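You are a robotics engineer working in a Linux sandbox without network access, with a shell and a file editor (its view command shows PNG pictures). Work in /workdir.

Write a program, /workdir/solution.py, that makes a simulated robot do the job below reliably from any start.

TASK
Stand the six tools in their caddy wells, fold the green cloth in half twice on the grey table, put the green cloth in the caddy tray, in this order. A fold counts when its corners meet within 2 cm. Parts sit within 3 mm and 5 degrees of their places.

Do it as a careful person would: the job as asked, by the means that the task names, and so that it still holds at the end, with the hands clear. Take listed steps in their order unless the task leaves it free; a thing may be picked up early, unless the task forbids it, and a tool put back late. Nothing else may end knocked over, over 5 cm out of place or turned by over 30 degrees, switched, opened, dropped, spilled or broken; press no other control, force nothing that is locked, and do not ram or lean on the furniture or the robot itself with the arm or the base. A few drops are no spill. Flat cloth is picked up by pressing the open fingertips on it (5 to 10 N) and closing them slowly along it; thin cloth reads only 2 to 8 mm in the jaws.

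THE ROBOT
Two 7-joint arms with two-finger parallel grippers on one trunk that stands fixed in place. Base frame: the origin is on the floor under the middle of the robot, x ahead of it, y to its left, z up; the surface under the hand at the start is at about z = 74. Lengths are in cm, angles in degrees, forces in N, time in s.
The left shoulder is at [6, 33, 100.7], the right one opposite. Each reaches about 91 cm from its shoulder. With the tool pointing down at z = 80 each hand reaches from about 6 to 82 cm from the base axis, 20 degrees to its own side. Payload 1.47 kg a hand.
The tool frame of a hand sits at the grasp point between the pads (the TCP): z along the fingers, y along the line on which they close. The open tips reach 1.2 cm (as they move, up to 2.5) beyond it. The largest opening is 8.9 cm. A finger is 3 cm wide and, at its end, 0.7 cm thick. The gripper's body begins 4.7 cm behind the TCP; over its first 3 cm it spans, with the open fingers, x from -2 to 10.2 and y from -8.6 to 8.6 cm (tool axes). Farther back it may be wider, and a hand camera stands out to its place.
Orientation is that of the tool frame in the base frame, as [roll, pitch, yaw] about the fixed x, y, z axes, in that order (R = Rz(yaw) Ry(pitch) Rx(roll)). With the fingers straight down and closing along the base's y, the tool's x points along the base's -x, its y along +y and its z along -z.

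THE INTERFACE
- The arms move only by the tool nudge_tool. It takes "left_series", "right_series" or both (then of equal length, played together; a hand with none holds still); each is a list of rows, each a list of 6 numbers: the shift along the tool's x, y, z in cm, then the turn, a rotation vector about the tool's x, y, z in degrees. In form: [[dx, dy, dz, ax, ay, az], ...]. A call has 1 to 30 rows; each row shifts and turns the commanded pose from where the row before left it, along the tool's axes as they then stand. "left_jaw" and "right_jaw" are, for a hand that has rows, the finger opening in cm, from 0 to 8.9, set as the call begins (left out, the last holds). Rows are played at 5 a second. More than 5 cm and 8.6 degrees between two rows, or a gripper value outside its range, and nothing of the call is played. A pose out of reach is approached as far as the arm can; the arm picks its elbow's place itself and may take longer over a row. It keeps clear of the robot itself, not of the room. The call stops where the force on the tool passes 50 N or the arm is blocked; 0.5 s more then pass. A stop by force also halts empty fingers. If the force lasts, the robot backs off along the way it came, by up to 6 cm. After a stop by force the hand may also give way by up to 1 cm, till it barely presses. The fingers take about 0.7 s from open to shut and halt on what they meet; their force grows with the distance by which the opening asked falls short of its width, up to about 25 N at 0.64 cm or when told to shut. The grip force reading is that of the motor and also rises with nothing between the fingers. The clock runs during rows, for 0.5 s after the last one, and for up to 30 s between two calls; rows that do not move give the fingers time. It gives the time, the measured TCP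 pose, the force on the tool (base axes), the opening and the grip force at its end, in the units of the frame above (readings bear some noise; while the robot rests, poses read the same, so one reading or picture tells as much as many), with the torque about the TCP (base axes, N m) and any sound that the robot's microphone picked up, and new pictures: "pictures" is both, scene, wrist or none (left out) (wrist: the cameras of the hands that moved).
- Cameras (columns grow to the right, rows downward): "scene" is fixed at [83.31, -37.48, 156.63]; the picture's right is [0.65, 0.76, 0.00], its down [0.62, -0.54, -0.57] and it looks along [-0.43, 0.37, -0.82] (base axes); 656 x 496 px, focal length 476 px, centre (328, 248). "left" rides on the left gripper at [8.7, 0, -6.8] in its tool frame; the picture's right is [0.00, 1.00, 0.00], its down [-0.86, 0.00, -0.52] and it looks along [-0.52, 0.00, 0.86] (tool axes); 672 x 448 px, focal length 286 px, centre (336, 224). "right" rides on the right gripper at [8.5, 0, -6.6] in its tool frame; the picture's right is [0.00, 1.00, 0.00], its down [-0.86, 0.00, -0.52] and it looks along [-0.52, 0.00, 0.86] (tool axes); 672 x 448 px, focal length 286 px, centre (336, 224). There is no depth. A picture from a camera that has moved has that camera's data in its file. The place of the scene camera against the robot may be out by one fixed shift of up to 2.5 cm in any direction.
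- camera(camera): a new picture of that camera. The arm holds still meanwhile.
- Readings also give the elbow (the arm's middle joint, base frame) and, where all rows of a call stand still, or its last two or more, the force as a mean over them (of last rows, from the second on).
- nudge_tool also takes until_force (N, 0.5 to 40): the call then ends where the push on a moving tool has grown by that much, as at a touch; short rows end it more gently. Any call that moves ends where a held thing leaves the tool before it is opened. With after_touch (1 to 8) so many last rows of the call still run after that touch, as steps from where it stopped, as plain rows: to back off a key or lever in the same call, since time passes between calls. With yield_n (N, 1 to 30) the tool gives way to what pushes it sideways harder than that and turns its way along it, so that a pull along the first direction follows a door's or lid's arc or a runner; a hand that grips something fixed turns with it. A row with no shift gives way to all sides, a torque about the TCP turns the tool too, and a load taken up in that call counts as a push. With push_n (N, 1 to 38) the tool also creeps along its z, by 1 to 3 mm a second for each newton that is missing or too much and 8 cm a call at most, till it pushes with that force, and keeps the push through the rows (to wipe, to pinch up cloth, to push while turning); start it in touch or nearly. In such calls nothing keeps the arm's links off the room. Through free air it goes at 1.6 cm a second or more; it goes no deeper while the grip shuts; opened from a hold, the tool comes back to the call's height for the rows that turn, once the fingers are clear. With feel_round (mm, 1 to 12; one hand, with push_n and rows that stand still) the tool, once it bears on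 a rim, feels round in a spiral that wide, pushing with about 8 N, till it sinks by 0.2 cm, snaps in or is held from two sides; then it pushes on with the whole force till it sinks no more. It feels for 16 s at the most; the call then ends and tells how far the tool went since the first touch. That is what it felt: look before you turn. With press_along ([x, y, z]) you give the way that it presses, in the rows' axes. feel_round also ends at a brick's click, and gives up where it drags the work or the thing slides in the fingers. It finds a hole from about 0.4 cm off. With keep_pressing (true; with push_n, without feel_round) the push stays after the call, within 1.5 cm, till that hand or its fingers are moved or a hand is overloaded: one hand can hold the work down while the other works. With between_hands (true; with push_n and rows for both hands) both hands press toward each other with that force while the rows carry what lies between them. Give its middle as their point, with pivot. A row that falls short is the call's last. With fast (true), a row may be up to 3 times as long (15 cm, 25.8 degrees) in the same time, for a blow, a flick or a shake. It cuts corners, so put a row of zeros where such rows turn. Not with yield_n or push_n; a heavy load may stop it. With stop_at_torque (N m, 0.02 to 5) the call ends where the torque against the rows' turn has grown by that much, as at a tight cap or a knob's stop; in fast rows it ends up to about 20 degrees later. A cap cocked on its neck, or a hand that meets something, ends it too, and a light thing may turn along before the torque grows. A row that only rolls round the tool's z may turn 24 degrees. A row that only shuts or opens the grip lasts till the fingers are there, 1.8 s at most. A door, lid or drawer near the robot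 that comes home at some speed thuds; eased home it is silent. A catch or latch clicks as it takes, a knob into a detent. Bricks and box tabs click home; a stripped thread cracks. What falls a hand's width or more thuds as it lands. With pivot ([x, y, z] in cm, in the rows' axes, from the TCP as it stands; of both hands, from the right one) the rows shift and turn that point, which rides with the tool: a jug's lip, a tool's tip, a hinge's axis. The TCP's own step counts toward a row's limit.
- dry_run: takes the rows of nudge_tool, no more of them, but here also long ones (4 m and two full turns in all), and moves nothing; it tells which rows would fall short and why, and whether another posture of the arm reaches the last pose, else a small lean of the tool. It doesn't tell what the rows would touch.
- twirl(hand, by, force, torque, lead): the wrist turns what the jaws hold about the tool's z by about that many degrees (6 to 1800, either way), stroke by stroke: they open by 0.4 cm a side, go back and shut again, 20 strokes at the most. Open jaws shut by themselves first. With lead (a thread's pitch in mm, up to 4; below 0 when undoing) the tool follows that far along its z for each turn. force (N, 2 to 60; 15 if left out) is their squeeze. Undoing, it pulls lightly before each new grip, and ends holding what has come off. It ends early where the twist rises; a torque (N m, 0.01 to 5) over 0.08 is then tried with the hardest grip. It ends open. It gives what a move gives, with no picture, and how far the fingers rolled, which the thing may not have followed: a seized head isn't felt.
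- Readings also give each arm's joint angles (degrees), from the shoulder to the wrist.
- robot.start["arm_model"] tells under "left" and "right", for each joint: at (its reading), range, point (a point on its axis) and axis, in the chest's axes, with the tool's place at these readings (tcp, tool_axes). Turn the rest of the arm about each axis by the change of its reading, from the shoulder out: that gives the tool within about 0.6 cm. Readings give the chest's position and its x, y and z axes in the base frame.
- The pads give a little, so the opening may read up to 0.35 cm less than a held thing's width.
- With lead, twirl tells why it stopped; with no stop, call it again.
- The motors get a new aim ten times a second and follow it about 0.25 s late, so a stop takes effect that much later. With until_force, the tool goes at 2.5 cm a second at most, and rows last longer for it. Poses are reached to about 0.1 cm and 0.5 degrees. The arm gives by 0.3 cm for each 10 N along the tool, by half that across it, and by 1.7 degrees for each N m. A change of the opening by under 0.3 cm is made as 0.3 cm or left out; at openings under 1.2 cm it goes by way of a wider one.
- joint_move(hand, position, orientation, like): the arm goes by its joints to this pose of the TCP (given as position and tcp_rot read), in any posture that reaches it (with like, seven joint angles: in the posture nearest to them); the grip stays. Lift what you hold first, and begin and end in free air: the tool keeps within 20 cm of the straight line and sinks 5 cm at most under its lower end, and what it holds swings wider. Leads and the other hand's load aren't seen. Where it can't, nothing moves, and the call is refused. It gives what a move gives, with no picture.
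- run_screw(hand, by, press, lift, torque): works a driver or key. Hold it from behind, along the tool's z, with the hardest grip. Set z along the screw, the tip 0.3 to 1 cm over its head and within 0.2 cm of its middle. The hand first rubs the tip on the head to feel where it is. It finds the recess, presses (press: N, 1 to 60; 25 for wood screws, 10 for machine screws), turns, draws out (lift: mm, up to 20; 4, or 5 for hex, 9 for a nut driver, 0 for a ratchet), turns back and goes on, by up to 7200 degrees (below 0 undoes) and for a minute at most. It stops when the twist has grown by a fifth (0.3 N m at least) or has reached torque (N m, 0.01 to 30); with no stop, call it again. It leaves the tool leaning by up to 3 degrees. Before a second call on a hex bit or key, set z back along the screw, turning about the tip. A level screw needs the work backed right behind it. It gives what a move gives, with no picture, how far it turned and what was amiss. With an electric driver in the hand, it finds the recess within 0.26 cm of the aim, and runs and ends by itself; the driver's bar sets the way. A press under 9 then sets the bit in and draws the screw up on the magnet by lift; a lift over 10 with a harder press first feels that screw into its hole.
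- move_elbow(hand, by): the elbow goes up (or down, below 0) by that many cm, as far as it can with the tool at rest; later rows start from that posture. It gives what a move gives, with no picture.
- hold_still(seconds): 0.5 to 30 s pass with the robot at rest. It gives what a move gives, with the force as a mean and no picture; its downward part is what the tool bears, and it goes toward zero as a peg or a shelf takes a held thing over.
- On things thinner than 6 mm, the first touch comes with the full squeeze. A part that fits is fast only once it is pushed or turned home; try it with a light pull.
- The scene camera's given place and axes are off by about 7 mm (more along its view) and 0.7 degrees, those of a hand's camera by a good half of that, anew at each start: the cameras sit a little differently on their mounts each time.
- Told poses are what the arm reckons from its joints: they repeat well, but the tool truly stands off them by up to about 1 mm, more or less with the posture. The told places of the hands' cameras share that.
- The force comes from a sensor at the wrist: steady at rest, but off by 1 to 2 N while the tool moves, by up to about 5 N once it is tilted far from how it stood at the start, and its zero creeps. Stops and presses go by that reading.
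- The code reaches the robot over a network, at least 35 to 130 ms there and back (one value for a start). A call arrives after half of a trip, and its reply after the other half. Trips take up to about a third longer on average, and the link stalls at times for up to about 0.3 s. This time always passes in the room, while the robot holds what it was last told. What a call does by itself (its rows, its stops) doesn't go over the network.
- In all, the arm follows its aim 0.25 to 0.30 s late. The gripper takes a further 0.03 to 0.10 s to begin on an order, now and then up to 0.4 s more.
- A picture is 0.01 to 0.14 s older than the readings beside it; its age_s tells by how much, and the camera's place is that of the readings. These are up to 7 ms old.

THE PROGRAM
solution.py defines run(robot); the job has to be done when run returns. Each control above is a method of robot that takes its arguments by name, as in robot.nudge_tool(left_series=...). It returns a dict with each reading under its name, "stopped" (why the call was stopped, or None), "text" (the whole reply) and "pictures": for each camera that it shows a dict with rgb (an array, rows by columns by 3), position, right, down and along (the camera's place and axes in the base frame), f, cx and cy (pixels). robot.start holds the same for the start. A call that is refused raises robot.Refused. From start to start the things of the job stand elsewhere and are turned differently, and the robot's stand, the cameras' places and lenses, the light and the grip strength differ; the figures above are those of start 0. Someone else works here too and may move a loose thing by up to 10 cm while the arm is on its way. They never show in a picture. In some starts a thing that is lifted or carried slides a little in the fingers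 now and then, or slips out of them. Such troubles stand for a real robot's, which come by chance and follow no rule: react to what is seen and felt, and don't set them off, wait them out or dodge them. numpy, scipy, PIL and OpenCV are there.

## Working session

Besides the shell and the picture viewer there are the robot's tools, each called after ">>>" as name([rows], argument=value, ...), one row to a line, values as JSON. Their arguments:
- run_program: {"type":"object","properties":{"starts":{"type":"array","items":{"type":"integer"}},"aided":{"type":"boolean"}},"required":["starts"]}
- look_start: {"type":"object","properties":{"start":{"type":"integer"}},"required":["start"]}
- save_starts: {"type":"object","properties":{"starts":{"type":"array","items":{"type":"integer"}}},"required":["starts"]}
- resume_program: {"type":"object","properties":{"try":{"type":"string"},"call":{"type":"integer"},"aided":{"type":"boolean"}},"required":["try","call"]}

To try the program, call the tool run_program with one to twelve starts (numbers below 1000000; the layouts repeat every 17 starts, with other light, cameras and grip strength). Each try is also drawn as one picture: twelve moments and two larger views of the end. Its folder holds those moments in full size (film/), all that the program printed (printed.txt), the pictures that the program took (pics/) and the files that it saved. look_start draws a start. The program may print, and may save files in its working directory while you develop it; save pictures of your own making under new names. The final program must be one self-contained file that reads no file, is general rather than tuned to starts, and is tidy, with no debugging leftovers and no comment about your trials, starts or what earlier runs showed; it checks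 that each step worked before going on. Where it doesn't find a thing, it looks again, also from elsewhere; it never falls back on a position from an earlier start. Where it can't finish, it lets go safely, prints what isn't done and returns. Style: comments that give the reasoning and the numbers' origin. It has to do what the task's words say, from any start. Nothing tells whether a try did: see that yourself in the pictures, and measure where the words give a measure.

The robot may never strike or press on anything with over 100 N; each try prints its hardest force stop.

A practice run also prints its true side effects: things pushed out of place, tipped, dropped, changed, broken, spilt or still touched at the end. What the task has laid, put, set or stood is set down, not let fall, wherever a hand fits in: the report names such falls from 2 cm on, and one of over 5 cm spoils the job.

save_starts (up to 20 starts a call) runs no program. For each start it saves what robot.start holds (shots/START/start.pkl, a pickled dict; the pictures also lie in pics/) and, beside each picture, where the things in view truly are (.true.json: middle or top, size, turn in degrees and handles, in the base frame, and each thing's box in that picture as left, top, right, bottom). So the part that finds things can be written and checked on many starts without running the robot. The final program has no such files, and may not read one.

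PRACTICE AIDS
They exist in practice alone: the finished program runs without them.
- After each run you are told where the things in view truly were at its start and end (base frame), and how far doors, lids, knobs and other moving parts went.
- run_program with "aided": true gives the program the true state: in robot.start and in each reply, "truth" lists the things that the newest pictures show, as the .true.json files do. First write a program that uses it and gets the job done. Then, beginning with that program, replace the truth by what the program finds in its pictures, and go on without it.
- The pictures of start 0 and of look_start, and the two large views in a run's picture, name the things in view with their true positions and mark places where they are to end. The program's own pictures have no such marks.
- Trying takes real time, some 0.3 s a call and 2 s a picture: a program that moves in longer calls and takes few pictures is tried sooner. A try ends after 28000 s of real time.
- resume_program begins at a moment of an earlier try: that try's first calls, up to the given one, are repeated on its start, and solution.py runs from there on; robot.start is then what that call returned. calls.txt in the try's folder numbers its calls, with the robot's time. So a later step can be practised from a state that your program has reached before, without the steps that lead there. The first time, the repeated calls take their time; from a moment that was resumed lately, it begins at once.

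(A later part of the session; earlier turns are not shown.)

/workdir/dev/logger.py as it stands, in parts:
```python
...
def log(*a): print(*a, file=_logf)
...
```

>>> run_program(starts=[0,1,2,4,5,6,7,8,11,13,14,16], aided=true)

```text
start 0: the program ran to its end; ended at 555 s after 255 calls; force stops 0; side effects: none; picture: runs/028_start0/film.png
truly, at the start (base frame, cm): putty pot middle [41.5, 10.2, 76.9], turned -91.0 degrees; lens fluid bottle middle [42.1, 17.2, 77.4], turned -91.0 degrees; air blower middle [32.6, 14.3, 79.8], turned -91.0 degrees; red lens brush middle [32.2, 20.8, 78.8], turned -91.0 degrees; screen spray middle [33.0, 7.6, 79.5], turned -91.0 degrees; swab tube middle [41.2, 22.5, 78.5], turned -91.0 degrees; green cloth middle [52.0, -23.1, 75.6], its own corners [[56.9, -13.6, 74.1], [49.6, -18.9, 74.1], [45.6, -36.6, 74.1], [61.5, -19.9, 74.1]], 27% lying open; grey table top [63.5, -37.2, 74.0], turned -90.0 degrees; caddy tray top [37.4, 14.8, 74.4], turned -91.0 degrees; cleaning caddy middle [42.4, 14.7, 75.2], turned -91.0 degrees; thumb nut middle [51.3, 44.2, 83.6], turned -90.0 degrees; scrap tray middle [53.5, 35.5, 75.2], turned -90.0 degrees; battery cell middle [51.3, 47.1, 78.1], turned -90.0 degrees; contact lid middle [51.3, 50.5, 82.2], turned -90.0 degrees; cell frame middle [51.3, 50.5, 81.0], turned -90.0 degrees; scorched cell middle [51.3, 49.4, 78.1], turned -90.0 degrees
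truly, at the end (base frame, cm): putty pot middle [41.5, 10.2, 76.9], turned -91.0 degrees; lens fluid bottle middle [42.1, 17.2, 77.4], turned -91.0 degrees; air blower middle [32.6, 14.3, 79.8], turned -91.0 degrees; red lens brush middle [32.2, 20.8, 78.8], turned -91.0 degrees; screen spray middle [33.0, 7.6, 79.5], turned -91.0 degrees; swab tube middle [41.2, 22.5, 78.5], turned -91.0 degrees; green cloth middle [42.2, -23.6, 74.5], its own corners [[47.6, -9.2, 75.2], [49.2, -37.4, 74.8], [52.2, -37.6, 74.1], [46.5, -7.4, 74.1]], 47% lying open; grey table top [63.5, -37.2, 74.0], turned -90.0 degrees; cleaning caddy middle [42.4, 14.7, 75.2], turned -91.0 degrees; thumb nut middle [51.3, 44.2, 83.6], turned -90.0 degrees; scrap tray middle [53.5, 35.5, 75.2], turned -90.0 degrees

start 1: the program ran to its end; ended at 215 s after 79 calls; force stops 0; side effects: none; picture: runs/028_start1/film.png
truly, at the start (base frame, cm): putty pot middle [45.2, 3.5, 76.9], turned 52.0 degrees; lens fluid bottle middle [40.5, -1.7, 77.4], turned 52.0 degrees; air blower middle [49.8, -5.2, 79.8], turned 52.0 degrees; red lens brush middle [46.2, -10.6, 78.8], turned 52.0 degrees; screen spray middle [53.5, 0.4, 79.5], turned 52.0 degrees; swab tube middle [38.0, -6.5, 78.5], turned 52.0 degrees; green cloth middle [36.2, -38.8, 76.1], its own corners [[42.7, -30.0, 74.1], [33.1, -36.1, 74.1], [27.5, -49.4, 74.1], [42.8, -38.8, 74.2]], 19% lying open; grey table top [58.5, -47.2, 74.0], turned -90.0 degrees; caddy tray top [45.7, -2.7, 74.4], turned 52.0 degrees; cleaning caddy middle [41.8, 0.4, 75.2], turned 52.0 degrees; thumb nut middle [46.3, 34.2, 83.6], turned -90.0 degrees; scrap tray middle [48.5, 25.5, 75.2], turned -90.0 degrees; battery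 cell middle [46.3, 37.1, 78.1], turned -90.0 degrees; contact lid middle [46.3, 40.5, 82.2], turned -90.0 degrees; cell frame middle [46.3, 40.5, 81.0], turned -90.0 degrees; powerpack base middle [46.3, 40.5, 79.0], turned -90.0 degrees
truly, at the end (base frame, cm): putty pot middle [45.2, 3.5, 76.9], turned 52.0 degrees; lens fluid bottle middle [40.5, -1.7, 77.4], turned 52.0 degrees; red lens brush middle [46.2, -10.6, 78.8], turned 52.0 degrees; screen spray middle [53.5, 0.4, 79.5], turned 52.0 degrees; swab tube middle [38.0, -6.5, 78.5], turned 52.0 degrees; green cloth middle [32.6, -33.6, 74.6], its own corners [[21.5, -25.1, 74.4], [47.8, -42.1, 74.1], [23.5, -51.6, 74.7], [21.3, -20.4, 74.1]], 57% lying open; grey table top [58.5, -47.2, 74.0], turned -90.0 degrees; cleaning caddy middle [41.8, 0.4, 75.2], turned 52.0 degrees

start 2: the program ran to its end; ended at 401 s after 185 calls; force stops 0; side effects: none; picture: runs/028_start2/film.png
truly, at the start (base frame, cm): putty pot middle [38.2, 14.7, 76.9], turned 87.0 degrees; lens fluid bottle middle [37.2, 7.7, 77.4], turned 87.0 degrees; air blower middle [46.9, 10.1, 79.8], turned 87.0 degrees; red lens brush middle [47.0, 3.6, 78.8], turned 87.0 degrees; screen spray middle [46.8, 16.8, 79.5], turned 87.0 degrees; swab tube middle [37.9, 2.4, 78.5], turned 87.0 degrees; green cloth middle [44.5, -22.7, 75.7], its own corners [[51.0, -13.9, 74.2], [42.4, -20.2, 74.1], [34.7, -29.7, 74.1], [54.2, -20.1, 74.1]], 25% lying open; grey table top [58.5, -42.2, 74.0], turned -90.0 degrees; caddy tray top [42.1, 9.9, 74.4], turned 87.0 degrees; cleaning caddy middle [37.1, 10.2, 75.2], turned 87.0 degrees; thumb nut middle [46.3, 39.2, 83.6], turned -90.0 degrees; scrap tray middle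 [48.5, 30.5, 75.2], turned -90.0 degrees; contact lid middle [46.3, 45.5, 82.2], turned -90.0 degrees; battery cell middle [46.3, 42.1, 78.1], turned -90.0 degrees; cell frame middle [46.3, 45.5, 81.0], turned -90.0 degrees
truly, at the end (base frame, cm): putty pot middle [38.2, 14.7, 76.9], turned 87.0 degrees; lens fluid bottle middle [37.2, 7.7, 77.4], turned 87.0 degrees; air blower middle [46.9, 10.1, 79.8], turned 87.0 degrees; red lens brush middle [47.0, 3.6, 78.8], turned 87.0 degrees; screen spray middle [46.8, 16.8, 79.5], turned 87.0 degrees; swab tube middle [37.9, 2.4, 78.5], turned 87.0 degrees; green cloth middle [41.8, -26.1, 74.9], its own corners [[48.5, -14.1, 74.5], [45.5, -38.3, 74.7], [42.4, -37.9, 74.1], [45.8, -13.9, 74.1]], 35% lying open; grey table top [58.5, -42.2, 74.0], turned -90.0 degrees; caddy tray top [42.1, 9.9, 74.4], turned 87.0 degrees; cleaning caddy middle [37.1, 10.2, 75.2], turned 87.0 degrees; scrap tray middle [48.5, 30.5, 75.2], turned -90.0 degrees

start 4: the program ran to its end; ended at 511 s after 239 calls; force stops 0; side effects: none; picture: runs/028_start4/film.png
truly, at the start (base frame, cm): putty pot middle [38.0, -3.3, 76.9], turned -171.0 degrees; lens fluid bottle middle [45.0, -2.7, 77.4], turned -171.0 degrees; air blower middle [40.5, 6.2, 79.8], turned -171.0 degrees; red lens brush middle [46.9, 7.7, 78.8], turned -171.0 degrees; screen spray middle [34.0, 4.7, 79.5], turned -171.0 degrees; swab tube middle [50.1, -0.9, 78.5], turned -171.0 degrees; green cloth middle [44.2, -34.0, 75.8], its own corners [[51.1, -27.5, 74.1], [42.3, -30.9, 74.1], [36.5, -44.6, 74.1], [52.9, -31.3, 74.1]], 21% lying open; grey table top [63.5, -52.2, 74.0], turned -90.0 degrees; caddy tray top [41.8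, 1.6, 74.4], turned -171.0 degrees; cleaning caddy middle [42.6, -3.4, 75.2], turned -171.0 degrees; thumb nut middle [51.3, 29.2, 83.6], turned -90.0 degrees; scrap tray middle [53.5, 20.5, 75.2], turned -90.0 degrees; battery cell middle [51.3, 32.1, 78.1], turned -90.0 degrees; contact lid middle [51.3, 35.5, 82.2], turned -90.0 degrees; cell frame middle [51.3, 35.5, 81.0], turned -90.0 degrees; scorched cell middle [51.3, 34.4, 78.1], turned -90.0 degrees
truly, at the end (base frame, cm): putty pot middle [38.0, -3.3, 76.9], turned -171.0 degrees; lens fluid bottle middle [45.0, -2.7, 77.4], turned -171.0 degrees; air blower middle [40.5, 6.2, 79.8], turned -171.0 degrees; red lens brush middle [46.9, 7.7, 78.8], turned -171.0 degrees; screen spray middle [34.0, 4.7, 79.5], turned -171.0 degrees; swab tube middle [50.1, -0.9, 78.5], turned -171.0 degrees; green cloth middle [44.8, -44.7, 74.5], its own corners [[51.4, -36.2, 74.3], [51.0, -37.1, 74.1], [49.2, -34.7, 74.1], [48.5, -35.0, 74.3]], 27% lying open; caddy tray top [41.8, 1.6, 74.4], turned -171.0 degrees; thumb nut middle [51.3, 29.2, 83.6], turned -90.0 degrees; contact lid middle [51.3, 35.5, 82.2], turned -90.0 degrees; scrap tray middle [53.5, 20.5, 75.2], turned -90.0 degrees; cell frame middle [51.3, 35.5, 81.0], turned -90.0 degrees; cleaning caddy middle [42.6, -3.4, 75.2], turned -171.0 degrees; thumb nut middle [51.3, 41.8, 83.6], turned -90.0 degrees; powerpack base middle [51.3, 35.5, 79.0], turned -90.0 degrees

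start 5: the program ran to its end; ended at 333 s after 150 calls; force stops 0; side effects: none; picture: runs/028_start5/film.png
truly, at the start (base frame, cm): putty pot middle [39.1, -3.0, 76.9], turned -87.0 degrees; lens fluid bottle middle [39.3, 4.0, 77.4], turned -87.0 degrees; air blower middle [29.9, 0.6, 79.8], turned -87.0 degrees; red lens brush middle [29.1, 7.0, 78.8], turned -87.0 degrees; screen spray middle [30.7, -6.1, 79.5], turned -87.0 degrees; swab tube middle [38.1, 9.2, 78.5], turned -87.0 degrees; green cloth middle [39.4, -24.9, 76.0], its own corners [[46.9, -17.4, 74.6], [37.9, -21.9, 74.1], [34.9, -37.3, 74.1], [45.3, -22.1, 74.1]], 23% lying open; grey table top [58.5, -42.2, 74.0], turned -90.0 degrees; caddy tray top [34.7, 1.3, 74.4], turned -87.0 degrees; cleaning caddy middle [39.7, 1.5, 75.2], turned -87.0 degrees; scrap tray middle [48.5, 30.5, 75.2], turned -90.0 degrees; thumb nut middle [46.3, 39.2, 83.6], turned -90.0 degrees; battery cell middle [46.3, 42.1, 78.1], turned -90.0 degrees; contact lid middle [46.3, 45.5, 82.2], turned -90.0 degrees; cell frame middle [46.3, 45.5, 81.0], turned -90.0 degrees
truly, at the end (base frame, cm): putty pot middle [39.1, -3.0, 76.9], turned -87.0 degrees; lens fluid bottle middle [39.3, 4.0, 77.4], turned -87.0 degrees; air blower middle [29.9, 0.6, 79.8], turned -87.0 degrees; red lens brush middle [29.1, 7.0, 78.8], turned -87.0 degrees; screen spray middle [30.7, -6.1, 79.5], turned -87.0 degrees; swab tube middle [38.1, 9.2, 78.5], turned -87.0 degrees; green cloth middle [40.7, -26.0, 74.7], its own corners [[47.6, -40.1, 74.1], [47.0, -37.9, 76.0], [48.0, -10.1, 74.1], [42.9, -11.8, 74.3]], 46% lying open; caddy tray top [34.7, 1.3, 74.4], turned -87.0 degrees; cleaning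 caddy middle [39.7, 1.5, 75.2], turned -87.0 degrees; thumb nut middle [46.3, 39.2, 83.6], turned -90.0 degrees; scrap tray middle [48.5, 30.5, 75.2], turned -90.0 degrees; contact lid middle [46.3, 45.5, 82.2], turned -90.0 degrees; cell frame middle [46.3, 45.5, 81.0], turned -90.0 degrees; powerpack base middle [46.3, 45.5, 79.0], turned -90.0 degrees; thumb nut middle [46.3, 51.8, 83.6], turned -90.0 degrees

start 6: the program ran to its end; ended at 485 s after 230 calls; force stops 0; side effects: none; picture: runs/028_start6/film.png
truly, at the start (base frame, cm): putty pot middle [44.4, 12.8, 76.9], turned 122.0 degrees; lens fluid bottle middle [47.6, 6.6, 77.4], turned 122.0 degrees; air blower middle [54.1, 14.2, 79.8], turned 122.0 degrees; red lens brush middle [58.0, 8.9, 78.8], turned 122.0 degrees; screen spray middle [50.2, 19.6, 79.5], turned 122.0 degrees; swab tube middle [51.3, 2.6, 78.5], turned 122.0 degrees; green cloth middle [44.3, -29.9, 75.6], its own corners [[51.2, -20.2, 74.1], [43.2, -25.9, 74.1], [33.8, -39.2, 74.1], [49.8, -34.7, 74.1]], 24% lying open; grey table top [63.5, -42.2, 74.0], turned -90.0 degrees; caddy tray top [50.3, 11.2, 74.4], turned 122.0 degrees; cleaning caddy middle [46.1, 8.6, 75.2], turned 122.0 degrees; thumb nut middle [51.3, 39.2, 83.6], turned -90.0 degrees; scrap tray middle [53.5, 30.5, 75.2], turned -90.0 degrees; battery cell middle [51.3, 42.1, 78.1], turned -90.0 degrees; contact lid middle [51.3, 45.5, 82.2], turned -90.0 degrees; cell frame middle [51.3, 45.5, 81.0], turned -90.0 degrees; scorched cell middle [51.3, 44.4, 78.1], turned -90.0 degrees
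truly, at the end (base frame, cm): putty pot middle [44.4, 12.8, 76.9], turned 122.0 degrees; lens fluid bottle middle [47.6, 6.6, 77.4], turned 122.0 degrees; air blower middle [54.1, 14.2, 79.8], turned 122.0 degrees; red lens brush middle [58.0, 8.9, 78.8], turned 122.0 degrees; screen spray middle [50.2, 19.6, 79.5], turned 122.0 degrees; swab tube middle [51.3, 2.6, 78.5], turned 122.0 degrees; green cloth middle [45.3, -34.1, 74.6], its own corners [[51.7, -24.4, 74.1], [51.5, -25.9, 74.9], [52.0, -27.1, 74.1], [52.0, -26.7, 74.2]], 27% lying open; grey table top [63.5, -42.2, 74.0], turned -90.0 degrees; caddy tray top [50.3, 11.2, 74.4], turned 122.0 degrees; cleaning caddy middle [46.1, 8.6, 75.2], turned 122.0 degrees

start 7: the program ran to its end; ended at 399 s after 177 calls; force stops 0; side effects: none; picture: runs/028_start7/film.png
truly, at the start (base frame, cm): putty pot middle [45.5, 17.9, 76.9], turned 88.0 degrees; lens fluid bottle middle [44.7, 10.9, 77.4], turned 88.0 degrees; air blower middle [54.3, 13.5, 79.8], turned 88.0 degrees; red lens brush middle [54.6, 7.0, 78.8], turned 88.0 degrees; screen spray middle [54.1, 20.2, 79.5], turned 88.0 degrees; swab tube middle [45.5, 5.5, 78.5], turned 88.0 degrees; green cloth middle [40.6, -21.8, 76.0], its own corners [[46.8, -15.1, 74.5], [37.4, -18.1, 74.1], [34.9, -33.4, 74.1], [48.5, -22.4, 74.1]], 22% lying open; grey table top [58.5, -32.2, 74.0], turned -90.0 degrees; caddy tray top [49.5, 13.2, 74.4], turned 88.0 degrees; cleaning caddy middle [44.5, 13.4, 75.2], turned 88.0 degrees; scrap tray middle [48.5, 40.5, 75.2], turned -90.0 degrees; thumb nut middle [46.3, 49.2, 83.6], turned -90.0 degrees; battery cell middle [46.3, 52.1, 78.1], turned -90.0 degrees; contact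 lid middle [46.3, 55.5, 82.2], turned -90.0 degrees; cell frame middle [46.3, 55.5, 81.0], turned -90.0 degrees
truly, at the end (base frame, cm): putty pot middle [45.5, 17.9, 76.9], turned 88.0 degrees; lens fluid bottle middle [44.7, 10.9, 77.4], turned 88.0 degrees; air blower middle [54.3, 13.5, 79.8], turned 88.0 degrees; red lens brush middle [54.6, 7.0, 78.8], turned 88.0 degrees; screen spray middle [54.1, 20.2, 79.5], turned 88.0 degrees; swab tube middle [45.5, 5.5, 78.5], turned 88.0 degrees; green cloth middle [39.5, -28.6, 74.7], its own corners [[46.1, -13.9, 74.2], [45.2, -43.5, 74.2], [45.7, -43.2, 74.8], [42.5, -14.2, 74.6]], 41% lying open; grey table top [58.5, -32.2, 74.0], turned -90.0 degrees; caddy tray top [49.5, 13.2, 74.4], turned 88.0 degrees; cleaning caddy middle [44.5, 13.4, 75.2], turned 88.0 degrees

start 8: the program ran to its end; ended at 351 s after 156 calls; force stops 0; side effects: none; picture: runs/028_start8/film.png
truly, at the start (base frame, cm): putty pot middle [45.4, 12.5, 76.9], turned 91.0 degrees; lens fluid bottle middle [45.1, 5.5, 77.4], turned 91.0 degrees; air blower middle [54.5, 8.7, 79.8], turned 91.0 degrees; red lens brush middle [55.1, 2.2, 78.8], turned 91.0 degrees; screen spray middle [53.8, 15.4, 79.5], turned 91.0 degrees; swab tube middle [46.2, 0.2, 78.5], turned 91.0 degrees; green cloth middle [42.6, -32.7, 75.7], its own corners [[46.6, -23.7, 74.1], [37.8, -29.6, 74.1], [32.4, -40.9, 74.1], [48.3, -34.6, 74.7]], 26% lying open; grey table top [58.5, -47.2, 74.0], turned -90.0 degrees; caddy tray top [49.7, 8.1, 74.4], turned 91.0 degrees; cleaning caddy middle [44.7, 8.0, 75.2], turned 91.0 degrees; thumb nut middle [46.3, 34.2, 83.6], turned -90.0 degrees; scrap tray middle [48.5,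 25.5, 75.2], turned -90.0 degrees; contact lid middle [46.3, 40.5, 82.2], turned -90.0 degrees; cell frame middle [46.3, 40.5, 81.0], turned -90.0 degrees; powerpack base middle [46.3, 40.5, 79.0], turned -90.0 degrees; thumb nut middle [46.3, 46.8, 83.6], turned -90.0 degrees
truly, at the end (base frame, cm): putty pot middle [45.4, 12.5, 76.9], turned 91.0 degrees; lens fluid bottle middle [45.1, 5.5, 77.4], turned 91.0 degrees; air blower middle [54.5, 8.7, 79.8], turned 91.0 degrees; red lens brush middle [55.1, 2.2, 78.8], turned 91.0 degrees; screen spray middle [53.8, 15.4, 79.5], turned 91.0 degrees; swab tube middle [46.2, 0.2, 78.5], turned 91.0 degrees; green cloth middle [41.4, -28.2, 74.7], its own corners [[48.2, -13.8, 74.1], [50.3, -15.6, 74.2], [49.4, -39.4, 74.7], [48.5, -40.1, 74.1]], 42% lying open; grey table top [58.5, -47.2, 74.0], turned -90.0 degrees; caddy tray top [49.7, 8.1, 74.4], turned 91.0 degrees; cleaning caddy middle [44.7, 8.0, 75.2], turned 91.0 degrees; scrap tray middle [48.5, 25.5, 75.2], turned -90.0 degrees; thumb nut middle [46.3, 34.2, 83.6], turned -90.0 degrees

start 11: the program ran to its end; ended at 425 s after 197 calls; force stops 0; side effects: none; picture: runs/028_start11/film.png
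truly, at the start (base frame, cm): putty pot middle [41.2, 14.5, 76.9], turned 105.0 degrees; lens fluid bottle middle [42.5, 7.6, 77.4], turned 105.0 degrees; air blower middle [50.9, 12.9, 79.8], turned 105.0 degrees; red lens brush middle [53.0, 6.8, 78.8], turned 105.0 degrees; screen spray middle [48.7, 19.3, 79.5], turned 105.0 degrees; swab tube middle [44.8, 2.7, 78.5], turned 105.0 degrees; green cloth middle [42.4, -24.7, 75.7], its own corners [[51.2, -17.4, 74.2], [42.1, -21.3, 74.1], [31.2, -32.2, 74.1], [48.6, -29.1, 74.1]], 20% lying open; grey table top [58.5, -42.2, 74.0], turned -90.0 degrees; caddy tray top [46.4, 11.2, 74.4], turned 105.0 degrees; cleaning caddy middle [41.6, 10.0, 75.2], turned 105.0 degrees; thumb nut middle [46.3, 39.2, 83.6], turned -90.0 degrees; scrap tray middle [48.5, 30.5, 75.2], turned -90.0 degrees; contact lid middle [46.3, 45.5, 82.2], turned -90.0 degrees; battery cell middle [46.3, 42.1, 78.1], turned -90.0 degrees; cell frame middle [46.3, 45.5, 81.0], turned -90.0 degrees; scorched cell middle [46.3, 44.4, 78.1], turned -90.0 degrees
truly, at the end (base frame, cm): putty pot middle [41.2, 14.5, 76.9], turned 105.0 degrees; lens fluid bottle middle [42.5, 7.6, 77.4], turned 105.0 degrees; air blower middle [50.9, 12.9, 79.8], turned 105.0 degrees; red lens brush middle [53.0, 6.8, 78.8], turned 105.0 degrees; screen spray middle [48.7, 19.3, 79.5], turned 105.0 degrees; green cloth middle [40.2, -27.9, 74.6], its own corners [[47.6, -41.3, 74.3], [46.4, -42.6, 74.3], [47.8, -14.8, 74.2], [47.4, -13.4, 74.1]], 44% lying open; caddy tray top [46.4, 11.2, 74.4], turned 105.0 degrees; cleaning caddy middle [41.6, 10.0, 75.2], turned 105.0 degrees

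start 13: the program ran to its end; ended at 312 s after 126 calls; force stops 0; side effects: none; picture: runs/028_start13/film.png
truly, at the start (base frame, cm): putty pot middle [37.7, 6.9, 76.9], turned 159.0 degrees; lens fluid bottle middle [44.1, 3.9, 77.4], turned 159.0 degrees; air blower middle [44.8, 13.8, 79.8], turned 159.0 degrees; red lens brush middle [51.0, 11.9, 78.8], turned 159.0 degrees; screen spray middle [38.3, 15.8, 79.5], turned 159.0 degrees; swab tube middle [49.4, 2.9, 78.5], turned 159.0 degrees; green cloth middle [34.7, -22.5, 75.9], its own corners [[43.0, -15.4, 74.5], [32.5, -19.7, 74.1], [26.1, -32.0, 74.1], [43.0, -21.2, 74.1]], 23% lying open; grey table top [58.5, -42.2, 74.0], turned -90.0 degrees; caddy tray top [43.5, 9.2, 74.4], turned 159.0 degrees; cleaning caddy middle [41.6, 4.5, 75.2], turned 159.0 degrees; thumb nut middle [46.3, 39.2, 83.6], turned -90.0 degrees; scrap tray middle [48.5, 30.5, 75.2], turned -90.0 degrees; contact lid middle [46.3, 45.5, 82.2], turned -90.0 degrees; cell frame middle [46.3, 45.5, 81.0], turned -90.0 degrees; powerpack base middle [46.3, 45.5, 79.0], turned -90.0 degrees
truly, at the end (base frame, cm): putty pot middle [37.7, 6.9, 76.9], turned 159.0 degrees; lens fluid bottle middle [44.1, 3.9, 77.4], turned 159.0 degrees; air blower middle [44.8, 13.8, 79.8], turned 159.0 degrees; red lens brush middle [51.0, 11.9, 78.8], turned 159.0 degrees; screen spray middle [38.3, 15.8, 79.5], turned 159.0 degrees; swab tube middle [49.4, 2.9, 78.5], turned 159.0 degrees; green cloth middle [47.6, -32.6, 74.2], its own corners [[31.8, -47.9, 74.8], [62.8, -48.5, 74.1], [63.3, -20.2, 74.1], [32.3, -16.9, 74.6]], 97% lying open; grey table top [58.5, -42.2, 74.0], turned -90.0 degrees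; caddy tray top [43.5, 9.2, 74.4], turned 159.0 degrees; orange t-shirt middle [83.7, -42.9, 78.4], its own corners (two of the hem, then the upper outer ends) [[74.3, -43.7, 74.3], [84.7, -41.1, 74.2], [75.6, -55.8, 75.2], [76.8, -37.0, 74.1]], the middle of its top edge [94.7, -46.1, 74.5], 12% lying open; cleaning caddy middle [41.6, 4.5, 75.2], turned 159.0 degrees; scrap tray middle [48.5, 30.5, 75.2], turned -90.0 degrees

start 14: the program ran to its end; ended at 294 s after 133 calls; force stops 0; side effects: none; picture: runs/028_start14/film.png
truly, at the start (base frame, cm): putty pot middle [39.5, 12.1, 76.9], turned -164.0 degrees; lens fluid bottle middle [46.3, 13.6, 77.4], turned -164.0 degrees; air blower middle [40.8, 21.9, 79.8], turned -164.0 degrees; red lens brush middle [46.9, 24.2, 78.8], turned -164.0 degrees; screen spray middle [34.5, 19.5, 79.5], turned -164.0 degrees; swab tube middle [51.1, 16.0, 78.5], turned -164.0 degrees; green cloth middle [43.7, -20.4, 75.6], its own corners [[49.2, -10.2, 74.1], [41.9, -16.1, 74.1], [33.0, -29.9, 74.1], [48.7, -23.2, 74.4]], 26% lying open; grey table top [63.5, -37.2, 74.0], turned -90.0 degrees; caddy tray top [42.6, 17.4, 74.4], turned -164.0 degrees; thumb nut middle [51.3, 44.2, 83.6], turned -90.0 degrees; cleaning caddy middle [44.0, 12.6, 75.2], turned -164.0 degrees; scrap tray middle [53.5, 35.5, 75.2], turned -90.0 degrees; contact lid middle [51.3, 50.5, 82.2], turned -90.0 degrees; battery cell middle [51.3, 47.1, 78.1], turned -90.0 degrees; cell frame middle [51.3, 50.5, 81.0], turned -90.0 degrees; scorched cell middle [51.3, 49.4, 78.1], turned -90.0 degrees
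truly, at the end (base frame, cm): putty pot middle [39.5, 12.1, 76.9], turned -164.0 degrees; lens fluid bottle middle [46.3, 13.6, 77.4], turned -164.0 degrees; air blower middle [40.8, 21.9, 79.8], turned -164.0 degrees; red lens brush middle [46.9, 24.2, 78.8], turned -164.0 degrees; screen spray middle [34.5, 19.5, 79.5], turned -164.0 degrees; swab tube middle [51.1, 16.0, 78.5], turned -164.0 degrees; green cloth middle [40.3, -26.7, 74.2], its own corners [[24.0, -11.2, 74.1], [25.1, -42.6, 74.3], [55.3, -42.5, 74.1], [54.1, -12.9, 74.1]], 97% lying open; grey table top [63.5, -37.2, 74.0], turned -90.0 degrees; cleaning caddy middle [44.0, 12.6, 75.2], turned -164.0 degrees

start 16: the program ran to its end; ended at 285 s after 132 calls; force stops 0; side effects: none; picture: runs/028_start16/film.png
truly, at the start (base frame, cm): putty pot middle [42.4, 9.6, 76.9], turned -129.0 degrees; lens fluid bottle middle [47.1, 14.7, 77.4], turned -129.0 degrees; air blower middle [37.8, 18.3, 79.8], turned -129.0 degrees; red lens brush middle [41.5, 23.7, 78.8], turned -129.0 degrees; screen spray middle [34.0, 12.8, 79.5], turned -129.0 degrees; swab tube middle [49.6, 19.5, 78.5], turned -129.0 degrees; green cloth middle [47.5, -25.3, 75.9], its own corners [[53.0, -15.9, 74.1], [44.0, -21.2, 74.1], [37.8, -35.0, 74.1], [50.9, -25.6, 74.1]], 20% lying open; grey table top [63.5, -37.2, 74.0], turned -90.0 degrees; caddy tray top [41.9, 15.7, 74.4], turned -129.0 degrees; cleaning caddy middle [45.8, 12.6, 75.2], turned -129.0 degrees; thumb nut middle [51.3, 44.2, 83.6], turned -90.0 degrees; scrap tray middle [53.5, 35.5, 75.2], turned -90.0 degrees; battery cell middle [51.3, 47.1, 78.1], turned -90.0 degrees; contact lid middle [51.3, 50.5, 82.2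], turned -90.0 degrees; cell frame middle [51.3, 50.5, 81.0], turned -90.0 degrees; scorched cell middle [51.3, 49.4, 78.1], turned -90.0 degrees
truly, at the end (base frame, cm): putty pot middle [42.4, 9.6, 76.9], turned -129.0 degrees; lens fluid bottle middle [47.1, 14.7, 77.4], turned -129.0 degrees; air blower middle [37.8, 18.3, 79.8], turned -129.0 degrees; red lens brush middle [41.5, 23.7, 78.8], turned -129.0 degrees; screen spray middle [34.0, 12.8, 79.5], turned -129.0 degrees; swab tube middle [49.6, 19.5, 78.5], turned -129.0 degrees; green cloth middle [43.6, -27.4, 74.4], its own corners [[49.7, -11.8, 74.3], [51.2, -42.0, 74.1], [51.2, -42.6, 74.2], [49.2, -12.5, 74.5]], 46% lying open; caddy tray top [41.9, 15.7, 74.4], turned -129.0 degrees; cleaning caddy middle [45.8, 12.6, 75.2], turned -129.0 degrees
```

```bash
cd /workdir; cat > dev/sum2.sh <<'EOF'
for d in runs/$1_*; do echo "--- ${d#runs/} $(grep 'work area' $d/log.txt | head -1 | cut -c10-19) $(grep -m1 LAND $d/log.txt)"; sed -n '/work area/,$p' $d/log.txt | grep -E '^== |STRETCH|SETBACK|PINCH|GRIP|DRAG|FETCH|  ears|^\*\*' | awk '/== spread/{printf "%s a%s#%s |",e,$3,$4;e="";next} /ears/{e=" "$2" "$3" "$4" "$5;next} /STRETCH/{printf "(%.0f %s%s)\n",$2,$6,$5;next} /SETBACK/{printf "SB:%s\n",substr($0,9,60);next} /PINCH/{if($4<9)printf "%s%s%s%s ",$2,$3,$4,($10>0?"L"$10:"");next} /GRIP/{printf "[%s %s] ",$4,$5;next} /^==/{gsub(/  +/," ");gsub(/, /,",");printf "\n %s ",$0;next} {gsub(/  +/," ");printf "%s ",$0}'; echo; done | grep -v '^$' | sed -E 's/([0-9]\.[0-9])[0-9]+([] ])/\1\2/g'
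EOF
bash dev/sum2.sh 028 | cut -c1-230
```

```text
--- 028_start0  28.5 -11   LAND 1.5
 a259#8 |lA3.6 rC2.7 [0.1 0.2] [0.4 ] (32 tips-1)
 a594#35 |lA2.4 rB3.3 [0.0 0.2] [0.3 ] (22 side1)
 A0.8/0.3 B0.2/0.4 C0.8/0.2 D0.7/0.5 a967#61 |lD3.8 rC4.8 [0.2 0.2] (20 side-1)
 A0.2/0.1 B0.6/0.9 C1.0/0.4 D0.7/0.3 a954#80 |lA3.6 rB3.6 [0.2 0.4] (21 side1)
 A0.5/0.3 B0.5/0.6 C0.8/0.2 D0.8/0.3 a978#99 |[0.2 0.2] 
 == before [16.0 31.8] MEET [0.8,1.2,30.9,31.2,31.5,31.8] ** catch hard 0 gap 0.8 0.4 top 5.2 bottom 4.6 [2.4 2.8 2.3 2.3] 125 
 == before [15.9 31.3 ] MEET [1.2,1.2,30.0,30.4,31.0,31.4] ** catch slow 7 gap 1.0 1.0 top 3.8 bottom 2.4 [1.8 1.9 0.8 1.5 ] 142 
 == before [15.9 30.2 ] MEET [1.4,1.9,27.8,28.6,29.6,30.4] ** catch edge -7 gap 0.2 0.2 top 3.3 bottom 1.2 [2.8 0.4 0.5 0.6] 153 
 == before relay [16.0 29.9] MEET [1.8,2.5,25.6,27.3,27.8,29.5] [0.2 0.0] [0.2 ] 
 == before [16.1 31.1] MEET [1.4,1.4,30.0,30.6,30.9,31.5] ** catch light 0 gap 0.6 0.3 top 6.5 bottom 5.1 [3.9 2.6 2.4 2.7] 190 
 == before [16.2 26.1 ] MEET [1.5,2.3,24.0,25.2,25.7,26.8] ** catch wide 7 gap 0.4 0.4 top 0.9 bottom 3.0 [0. 0.8 3. 0. ] 212 
 == before [15.9 25.1] MEET [2.3,2.6,22.4,24.0,24.3,25.8] ** catch lean -7 gap 0.4 0.3 top 1.1 bottom 2.4 [ 1.1 0.1 -0. 2.3] 223 
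 == before relay [15.9 24.3] MEET [1.6,2.5,22.5,23.6,24.3,25.3] [0.2 0.2] 
 == fold1 459 [16.1 29.8 2.1] MEET [2.3,3.2,28.3,29.1,30.1,30.9] [38.3 0.1 ] 242 [0.3 ] [0.3 ] SB:the fingers missed the cloth
--- 028_start1  25 -19.7   LAND 0.0
 a185#8 |lA2.7L8 rC3.7 [0.1 0.2] [0.3 ] (22 tips1)
 a612#32 |lA4.5L20 rB3.3 [0.3 0.2] (24 tips1)
 a495#50 |lA2.6L8 rC4.5 [0.3 0.2] (21 side-1)
 a566#69 |SB:the left arm doesn't get there
 a567#72 |SB:the left arm doesn't get there
 a568#75 |SB:the left arm doesn't get there
 a568#78 |SB:the left arm doesn't get there
--- 028_start11  25 -11   LAND 1.5
 a192#8 |lA3.5 rC2.8 [0.0 0.2] [0.6 ] (26 tips1)
 a548#32 |lA2.0L10 rC2.8 [0.0 0.5] [0.3 ] (23 side1)
 a610#58 |lD4.8 rB1.5 [0.4 0.2] (28 side-1)
 a724#77 |lC4.5L20 rB3.8 [0.1 0.2] (21 side1)
 A0.2/0.1 B0.6/0.5 C0.1/0.3 D0.6/0.1 a960#96 |lD3.6 rA3.2 [0.2 0.0] [0.2 ] (22 side-1)
 A0.5/0.4 B0.6/0.6 C0.1/0.2 D1.0/0.3 a987#122 |[0.2 0.2] 
 == before [16.0 32.0] MEET [0.4,0.6,31.2,31.3,31.5,31.6] ** catch hard 0 gap 0.4 0.4 top 5.8 bottom 5.0 [2.4 2.9 2.9 2.6 ] 148 
 == before [15.9 27.5] MEET [0.5,0.6,26.2,26.3,26.3,26.4] ** catch lean 7 gap 0.3 0.2 top 3.0 bottom 4.1 [4.1 2.9 0. 0. ] 159 
 == before [16.0 25.7] MEET [0.5,1.6,22.7,22.8,24.2,24.3] ** catch slow -7 gap 0.9 0.9 top 2.6 bottom 0.6 [ 0. -0.1 2.7 0.6] 176 
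 == before relay [16.0 25.8] MEET [1.7,1.8,21.2,22.8,23.0,24.6] [0.2 0.0] [0.0 ] SB:the fingers missed the cloth
--- 028_start13  25 -16.2   LAND 0.0
 a233#8 |lA4.5 rC2.9 [0.0 0.6] [0.0 ] SB:the fingers missed the cloth
 a242#26 |lD3.5 rC5.3 [0.2 0.6] (15 tips1)
 a688#44 |lD4.5L8 rA4.6 [0.3 0.3] (20 side-1)
 A0.5/0.3 B0.2/0.2 C3.6/0.7 D0.4/0.3 a953#63 |lD4.0 rA4.6 [0.2 0.3] (20 side-1)
 A0.7/0.2 B0.1/0.2 C0.4/0.3 D1.1/0.7 a921#82 |lD4.0 rA4.2 [0.2 0.2] (21 side-1)
 A1.2/0.4 B0.1/0.2 C1.0/0.2 D1.0/0.6 a916#101 |lC2.6 rB2.8 [0.4 0.3] (21 side1)
 A0.6/0.4 B0.6/0.3 C1.7/0.4 D0.5/0.3 a960#120 | DRAG [ 1.5 -3. ] 
--- 028_start14  27.0 -11   LAND 0.0
 a259#8 |lA3.3 rC3.1 [0.0 0.2] [0.0 ] SB:the fingers missed the cloth
 a268#26 |lA3.3 rC3.4 [0.1 0.2] [0.1 ] SB:the fingers missed the cloth
 a265#44 |lA3.3 rC3.2 [0.1 0.2] [0.1 ] SB:the fingers missed the cloth
 a266#62 |lA3.3 rC3.2 [0.1 0.3] [0.1 ] SB:the fingers missed the cloth
 a261#80 |lA3.3 rC3.4 [0.1 0.5] [0.1 ] SB:the fingers missed the cloth
 a266#98 |lA3.3 rC3.4 [0.2 0.3] (28 tips1)
 a674#116 |lA4.1 rB4.0 [0.2 0.2] (21 side-1)
--- 028_start16  28.0 -11   LAND 0.0
 a194#8 |lB5.0 rC3.9 [0.2 0.2] (23 tips1)
 a817#26 | DRAG [-1.5 -1.5]  A0.2/0.1 B0.2/0.4 C0.4/0.4 D12.1/9.3 a857#33 |lA4.0 rB3.2 [0.2 0.1] (21 side-1)
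 A0.2/0.3 B0.4/0.5 C0.4/0.4 D0.4/0.4 a980#52 |[0.2 0.2] 
 == before [15.9 31.9] MEET [0.6,1.2,30.5,31.1,31.7,32.3] ** catch hard 0 gap 0.6 0.3 top 7.3 bottom 2.2 [2.3 2.2 2.3 2.5] 78 
 == before [16.1 28. ] MEET [0.5,1.4,26.4,26.9,27.8,28.3] ** catch wide 7 gap 0.4 0.4 top 3.7 bottom 3.9 [0.1 3.9 3.5 0. ] 100 
 == before [15.8 25.6] MEET [0.5,1.4,24.3,24.8,25.7,26.2] ** catch edge -7 gap 0.4 0.4 top 2.0 bottom 2.9 [ 3.7 -0.8 -0.8 2.8] 111 
 == before relay [16.1 27. ] MEET [0.5,0.9,24.7,25.2,25.4,25.9] [0.0 0.0] [0.2 0.0] SB:the fingers missed the cloth
--- 028_start2  25 -11   LAND 0.0
 a238#8 |lA3.5 rC3.1 [0.2 0.2] (34 tips-1)
 a535#27 |lA5.1 rB2.4 [0.2 0.2] (21 side1)
 A0.8/0.8 B0.3/0.0 C0.2/0.1 D0.1/0.3 a967#46 |lD3.6 rC4.3 [0.2 0.2] (21 side-1)
 A0.7/0.6 B0.3/0.2 C0.3/0.4 D0.4/0.2 a989#65 |[0.2 0.2] 
 == before [15.9 31.7 ] MEET [0.4,0.9,31.2,31.3,31.7,31.8] ** catch lean 0 gap 0.3 0.3 top 4.8 bottom 4.4 [2.2 2.6 2.2 2.2] 85 
 == before [16.1 27.3] MEET [0.4,1.1,27.0,27.1,27.7,27.8] ** catch light 7 gap 0.9 0.9 top 1.5 bottom 0.5 [0. 1.4 0.4 0. ] 102 
 == before [16.1 27.4] MEET [0.4,1.9,26.3,26.4,27.9,28.0] ** catch pre -7 gap 0.4 0.4 top 3.9 bottom 4.1 [3.6 0.3 0.2 3.9] 120 
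 == before relay [15.8 25.4] MEET [0.4,2.0,24.9,24.9,26.6,26.6] [0.2 0.2] 
 == before [16.8 28.4] MEET [0.6,2.2,28.9,29.0,30.9,31.0] ** catch base 0 gap 0.6 0.3 top 5.3 bottom 5.4 [2.9 2.4 2.6 2.8 ] 145 
 == before [16.5 24.5] MEET [0.6,2.1,23.8,24.0,25.7,25.9] ** catch hard 7 gap 0.5 0.4 top 0.1 bottom 3.0 [0. 0.0 3.0 0. ] 162 
 == before [16.5 23.8 ] MEET [0.6,3.2,25.1,25.3,25.4,25.6] ** catch slow -7 gap 0.9 0.8 top 1.7 bottom 1.3 [ 1.8 -0.1 -0. 1.3] 179 
 == before relay [16.3 23.0] MEET [2.7,3.2,24.2,24.4,24.4,24.6] SB:stopped in row 19 (left hand): the arm was blocked (arm near
--- 028_start4  28.0 -22.   LAND 0.0
 a205#8 |lB3.7 rC3.5 [0.3 0.6] (21 tips1)
 a756#26 | DRAG [-1.5 -4.5]  A0.9/0.2 B0.3/0.3 C0.1/0.3 D12.0/9.2 a859#33 |lD6.7L18 rB2.9 [0.5 0.0] [0.2 ] (27 tips1)
 a662#57 |lD2.5 rC2.6 [0.3 0.2] (21 side-1)
 A0.5/0.3 B0.2/0.2 C0.9/0.2 D0.6/0.2 a972#76 |[0.2 0.2] 
 == before [16.0 31.7] MEET [0.4,0.5,31.6,31.7,31.8,31.9] ** catch light 0 gap 0.4 0.4 top 5.0 bottom 4.5 [2.1 2.9 2.4 2.1] 102 
 == before [16.0 31.1] MEET [0.3,0.7,30.7,30.8,31.3,31.4] ** catch edge 7 gap 1.0 1.0 top 5.1 bottom 3.0 [1.5 3.5 1.6 1.3] 113 
 == before [15.9 30.7] MEET [0.2,2.2,27.9,28.0,30.1,30.2] ** catch lean -7 gap 0.4 0.3 top 4.7 bottom 4.0 [3.7 0.8 0.8 3.1 ] 124 
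 == before relay [16.0 29.3] MEET [0.4,2.2,26.0,26.0,28.1,28.1] [0.2 0.2] 
 == before [16.4 30.9] MEET [0.9,1.9,29.3,30.1,31.2,32.0] ** catch pre 0 gap 0.4 0.4 top 10.9 bottom 4.4 [3.7 4.7 4.3 2.4] 156 
 == before [16.8 26.9] MEET [0.7,1.3,26.8,27.5,28.0,28.7] ** catch wide 7 gap 0.8 0.8 top 3.3 bottom 1.2 [0. 3.3 1.2 0. ] 178 
 == before [16.8 25.8] MEET [0.6,5.0,21.7,22.3,26.7,27.3] ** catch slow -7 gap 0.9 0.8 top 3.0 bottom 1.4 [ 2.9 0.1 -0. 1.4] 195 
 == before relay [16.4 25.4] MEET [1.7,5.1,20.2,21.7,25.3,26.8] [0.0 0.2] [0.2 ] 
 == fold1 430 [16.9 28.6 2.4] MEET [2.2,4.5,25.4,27.2,29.6,31.5] [ 3.4 33.7] 220 [0.3 ] [0.5 ] 
 == fold2 266 [17.1 16.2 1.3] MEET [0.8,1.0,2.7,3.0,3.1,3.3] [ 4.1 41.1] 239 
--- 028_start5  25 -12.2   LAND 0.0
 a230#8 |lD4.7 rC2.8 [0.4 0.2] (37 tips-1)
 a402#28 |lD2.9 rC4.6 [0.2 0.2] (21 side1)
 A0.3/0.2 B1.9/1.2 C1.8/0.4 D0.1/0.1 a937#47 |lD3.8 rA3.9 [0.2 0.2] (21 side-1)
 A0.7/0.5 B1.5/0.8 C0.5/0.1 D0.4/0.2 a977#66 |[0.2 0.2] 
 == before [17.2 31.8] MEET [3.2,6.1,29.2,30.1,31.3,32.6] ** catch wide 0 gap 0.6 0.5 top 11.6 bottom 4.4 [4.4 4.5 4.3 2.8] 97 
 == before [17.2 25.6 ] MEET [3.2,5.0,22.9,23.1,25.3,25.4] ** catch light 7 gap 0.6 0.3 top 0.1 bottom 3.1 [3.0 0.0 0. 0. ] 114 
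 == before [17.2 23.6] MEET [2.1,5.0,22.9,23.0,23.5,23.7] ** catch lean -7 gap 0.7 0.3 top 2.8 bottom 0.0 [-0. 0.1 -0.7 3.4 ] 125 
 == before relay [17.0 24.8] MEET [2.1,3.6,22.1,22.7,25.5,26.1] [0.1 0.0] [0.2 0.4] SB:the right arm doesn't get there
--- 028_start6  28.0 -11   LAND 1.5
 a228#8 |lA3.5 rC2.7 [0.0 0.2] [0.2 ] (33 tips-1)
 a579#35 |lA4.4 rB3.8 [0.4 0.2] (21 side1)
 A0.3/0.4 B1.4/0.4 C2.9/2.6 D0.4/0.3 a889#54 |lA4.4 rD3.8 [0.2 0.2] (21 side-1)
 A0.3/0.2 B0.3/0.2 C0.2/0.1 D0.5/0.4 a1002#73 |[0.2 0.2] 
 == before [16.1 31.8] MEET [0.5,0.9,31.3,31.6,31.7,32.0] ** catch lean 0 gap 0.2 0.2 top 5.9 bottom 5.7 [2.2 2.3 3.6 3.5] 93 
 == before [16.2 29.8] MEET [0.5,0.8,29.4,29.8,29.8,30.2] ** catch slow 7 gap 0.4 0.4 top 3.3 bottom 3.3 [0.6 0.7 2.6 2.7] 110 
 == before [16.1 28.3] MEET [0.6,0.8,27.8,28.1,28.3,28.6] ** catch wide -7 gap 0.4 0.4 top 4.9 bottom 4.2 [3.3 3.7 1.0 0.8] 132 
 == before relay [16.1 25.4] MEET [0.7,0.8,24.7,24.9,25.1,25.2] [0.2 0.2] 
 == before [17.1 28.9] MEET [0.5,0.9,30.7,30.8,31.1,31.2] ** catch hard 0 gap 0.4 0.3 top 5.2 bottom 5.2 [2.3 2.3 2.8 2.8] 163 
 == before [17.0 26.6] MEET [0.5,0.8,28.2,28.3,28.6,28.7] ** catch pre 7 gap 0.4 0.4 top 5.9 bottom 5.9 [2.2 2.3 3.6 3.7] 181 
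 == before [16.1 25.2] MEET [0.7,1.3,25.2,25.7,25.7,26.2] ** catch base -7 gap 0.3 0.3 top 2.7 bottom 3.4 [ 3.4 2.7 -0. -0. ] 192 
 == before relay [16.1 24.6] MEET [1.3,1.3,24.9,25.4,25.5,26.0] [0.2 0.2] 
 == fold1 424 [16.6 28.2 2.5] MEET [1.0,1.2,29.3,30.1,30.1,31.0] [-27.7 19.0] 211 [0.4 ] [1.0 ] 
 == fold2 263 [17.1 15.8 0.8] MEET [0.4,1.2,1.5,1.7,2.3,2.7] [-35.5 23.4] 230 
--- 028_start7  25 -11   LAND 0.0
 a214#8 |lA3.6 rC3.0 [0.2 0.2] (37 tips-1)
 a478#27 |lD2.4L8 rC4.4 [0.4 0.3] (21 side1)
 A3.5/0.8 B0.4/0.3 C1.4/0.8 D0.3/0.4 a854#46 |lA4.1 rB3.3 [0.5 0.2] (21 side-1)
 A2.9/0.4 B1.3/0.9 C0.4/0.0 D0.3/0.3 a916#65 |lD3.0 rC4.6 [0.4 0.2] (21 side1)
 A0.6/0.4 B0.7/0.3 C0.1/0.0 D0.1/0.2 a970#84 |[0.0 0.2] [0.2 ] 
 == before [16.4 31.8] MEET [1.3,2.7,30.3,31.3,31.4,32.3] ** catch hard 0 gap 0.2 0.2 top 5.0 bottom 5.1 [2.3 2.5 2.6 2.5] 116 
 == before [16.5 30.4] MEET [1.2,2.7,28.0,28.9,29.1,29.9] ** catch pre 7 gap 0.7 0.7 top -0.4 bottom 1.0 [ 0.8 -0.3 -1.2 1.3 ] 134 
 == before [17.3 28.0] MEET [0.8,2.8,29.4,29.6,30.1,30.2] ** catch wide -7 gap 0.7 0.3 top 4.1 bottom 5.3 [2.2 1.5 1.8 3.7] 156 
 == before relay [16.2 26.2] MEET [1.0,3.3,27.2,27.5,27.6,27.8] lD8.7 [0.0 0.2] [0.1 ] SB:the fingers missed the cloth
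--- 028_start8  25 -11   LAND 0.0
 a249#8 |lA3.3 rC3.2 [0.2 0.2] (25 tips1)
 a636#27 |lA3.0 rB3.5 [0.2 0.2] (24 tips1)
 a733#45 |lD3.4 rC4.8 [0.4 0.2] (20 side-1)
 A0.5/0.2 B8.7/5.5 C13.5/2.9 D0.2/0.3 a869#64 |lA3.9 rD4.4 [0.2 0.1] [0.5 ] (21 side-1)
 A0.5/0.5 B0.4/0.3 C2.5/1.0 D0.6/0.3 a945#90 |[0.2 0.2] 
 == before [15.9 31.4] MEET [0.5,1.1,30.4,30.9,31.3,31.8] ** catch edge 0 gap 0.2 0.2 top 4.2 bottom 0.6 [0.1 2.0 2.1 0.4] 110 
 == before [16.2 31.0] MEET [1.4,2.7,27.6,28.2,30.0,30.6] ** catch wide 7 gap 0.8 0.7 top 6.3 bottom 5.0 [2.7 2.7 3.6 2.3] 132 
 == before [16.2 26.4] MEET [1.6,2.6,22.9,23.8,25.2,26.1] ** catch pre -7 gap 0.3 0.3 top 2.3 bottom 3.5 [2.3 1.3 1.0 1.1] 150 
 == before relay [16.7 27.4] MEET [1.3,2.8,23.8,24.6,25.6,26.3] SB:stopped in row 13 (left hand): the arm was blocked (arm near
```

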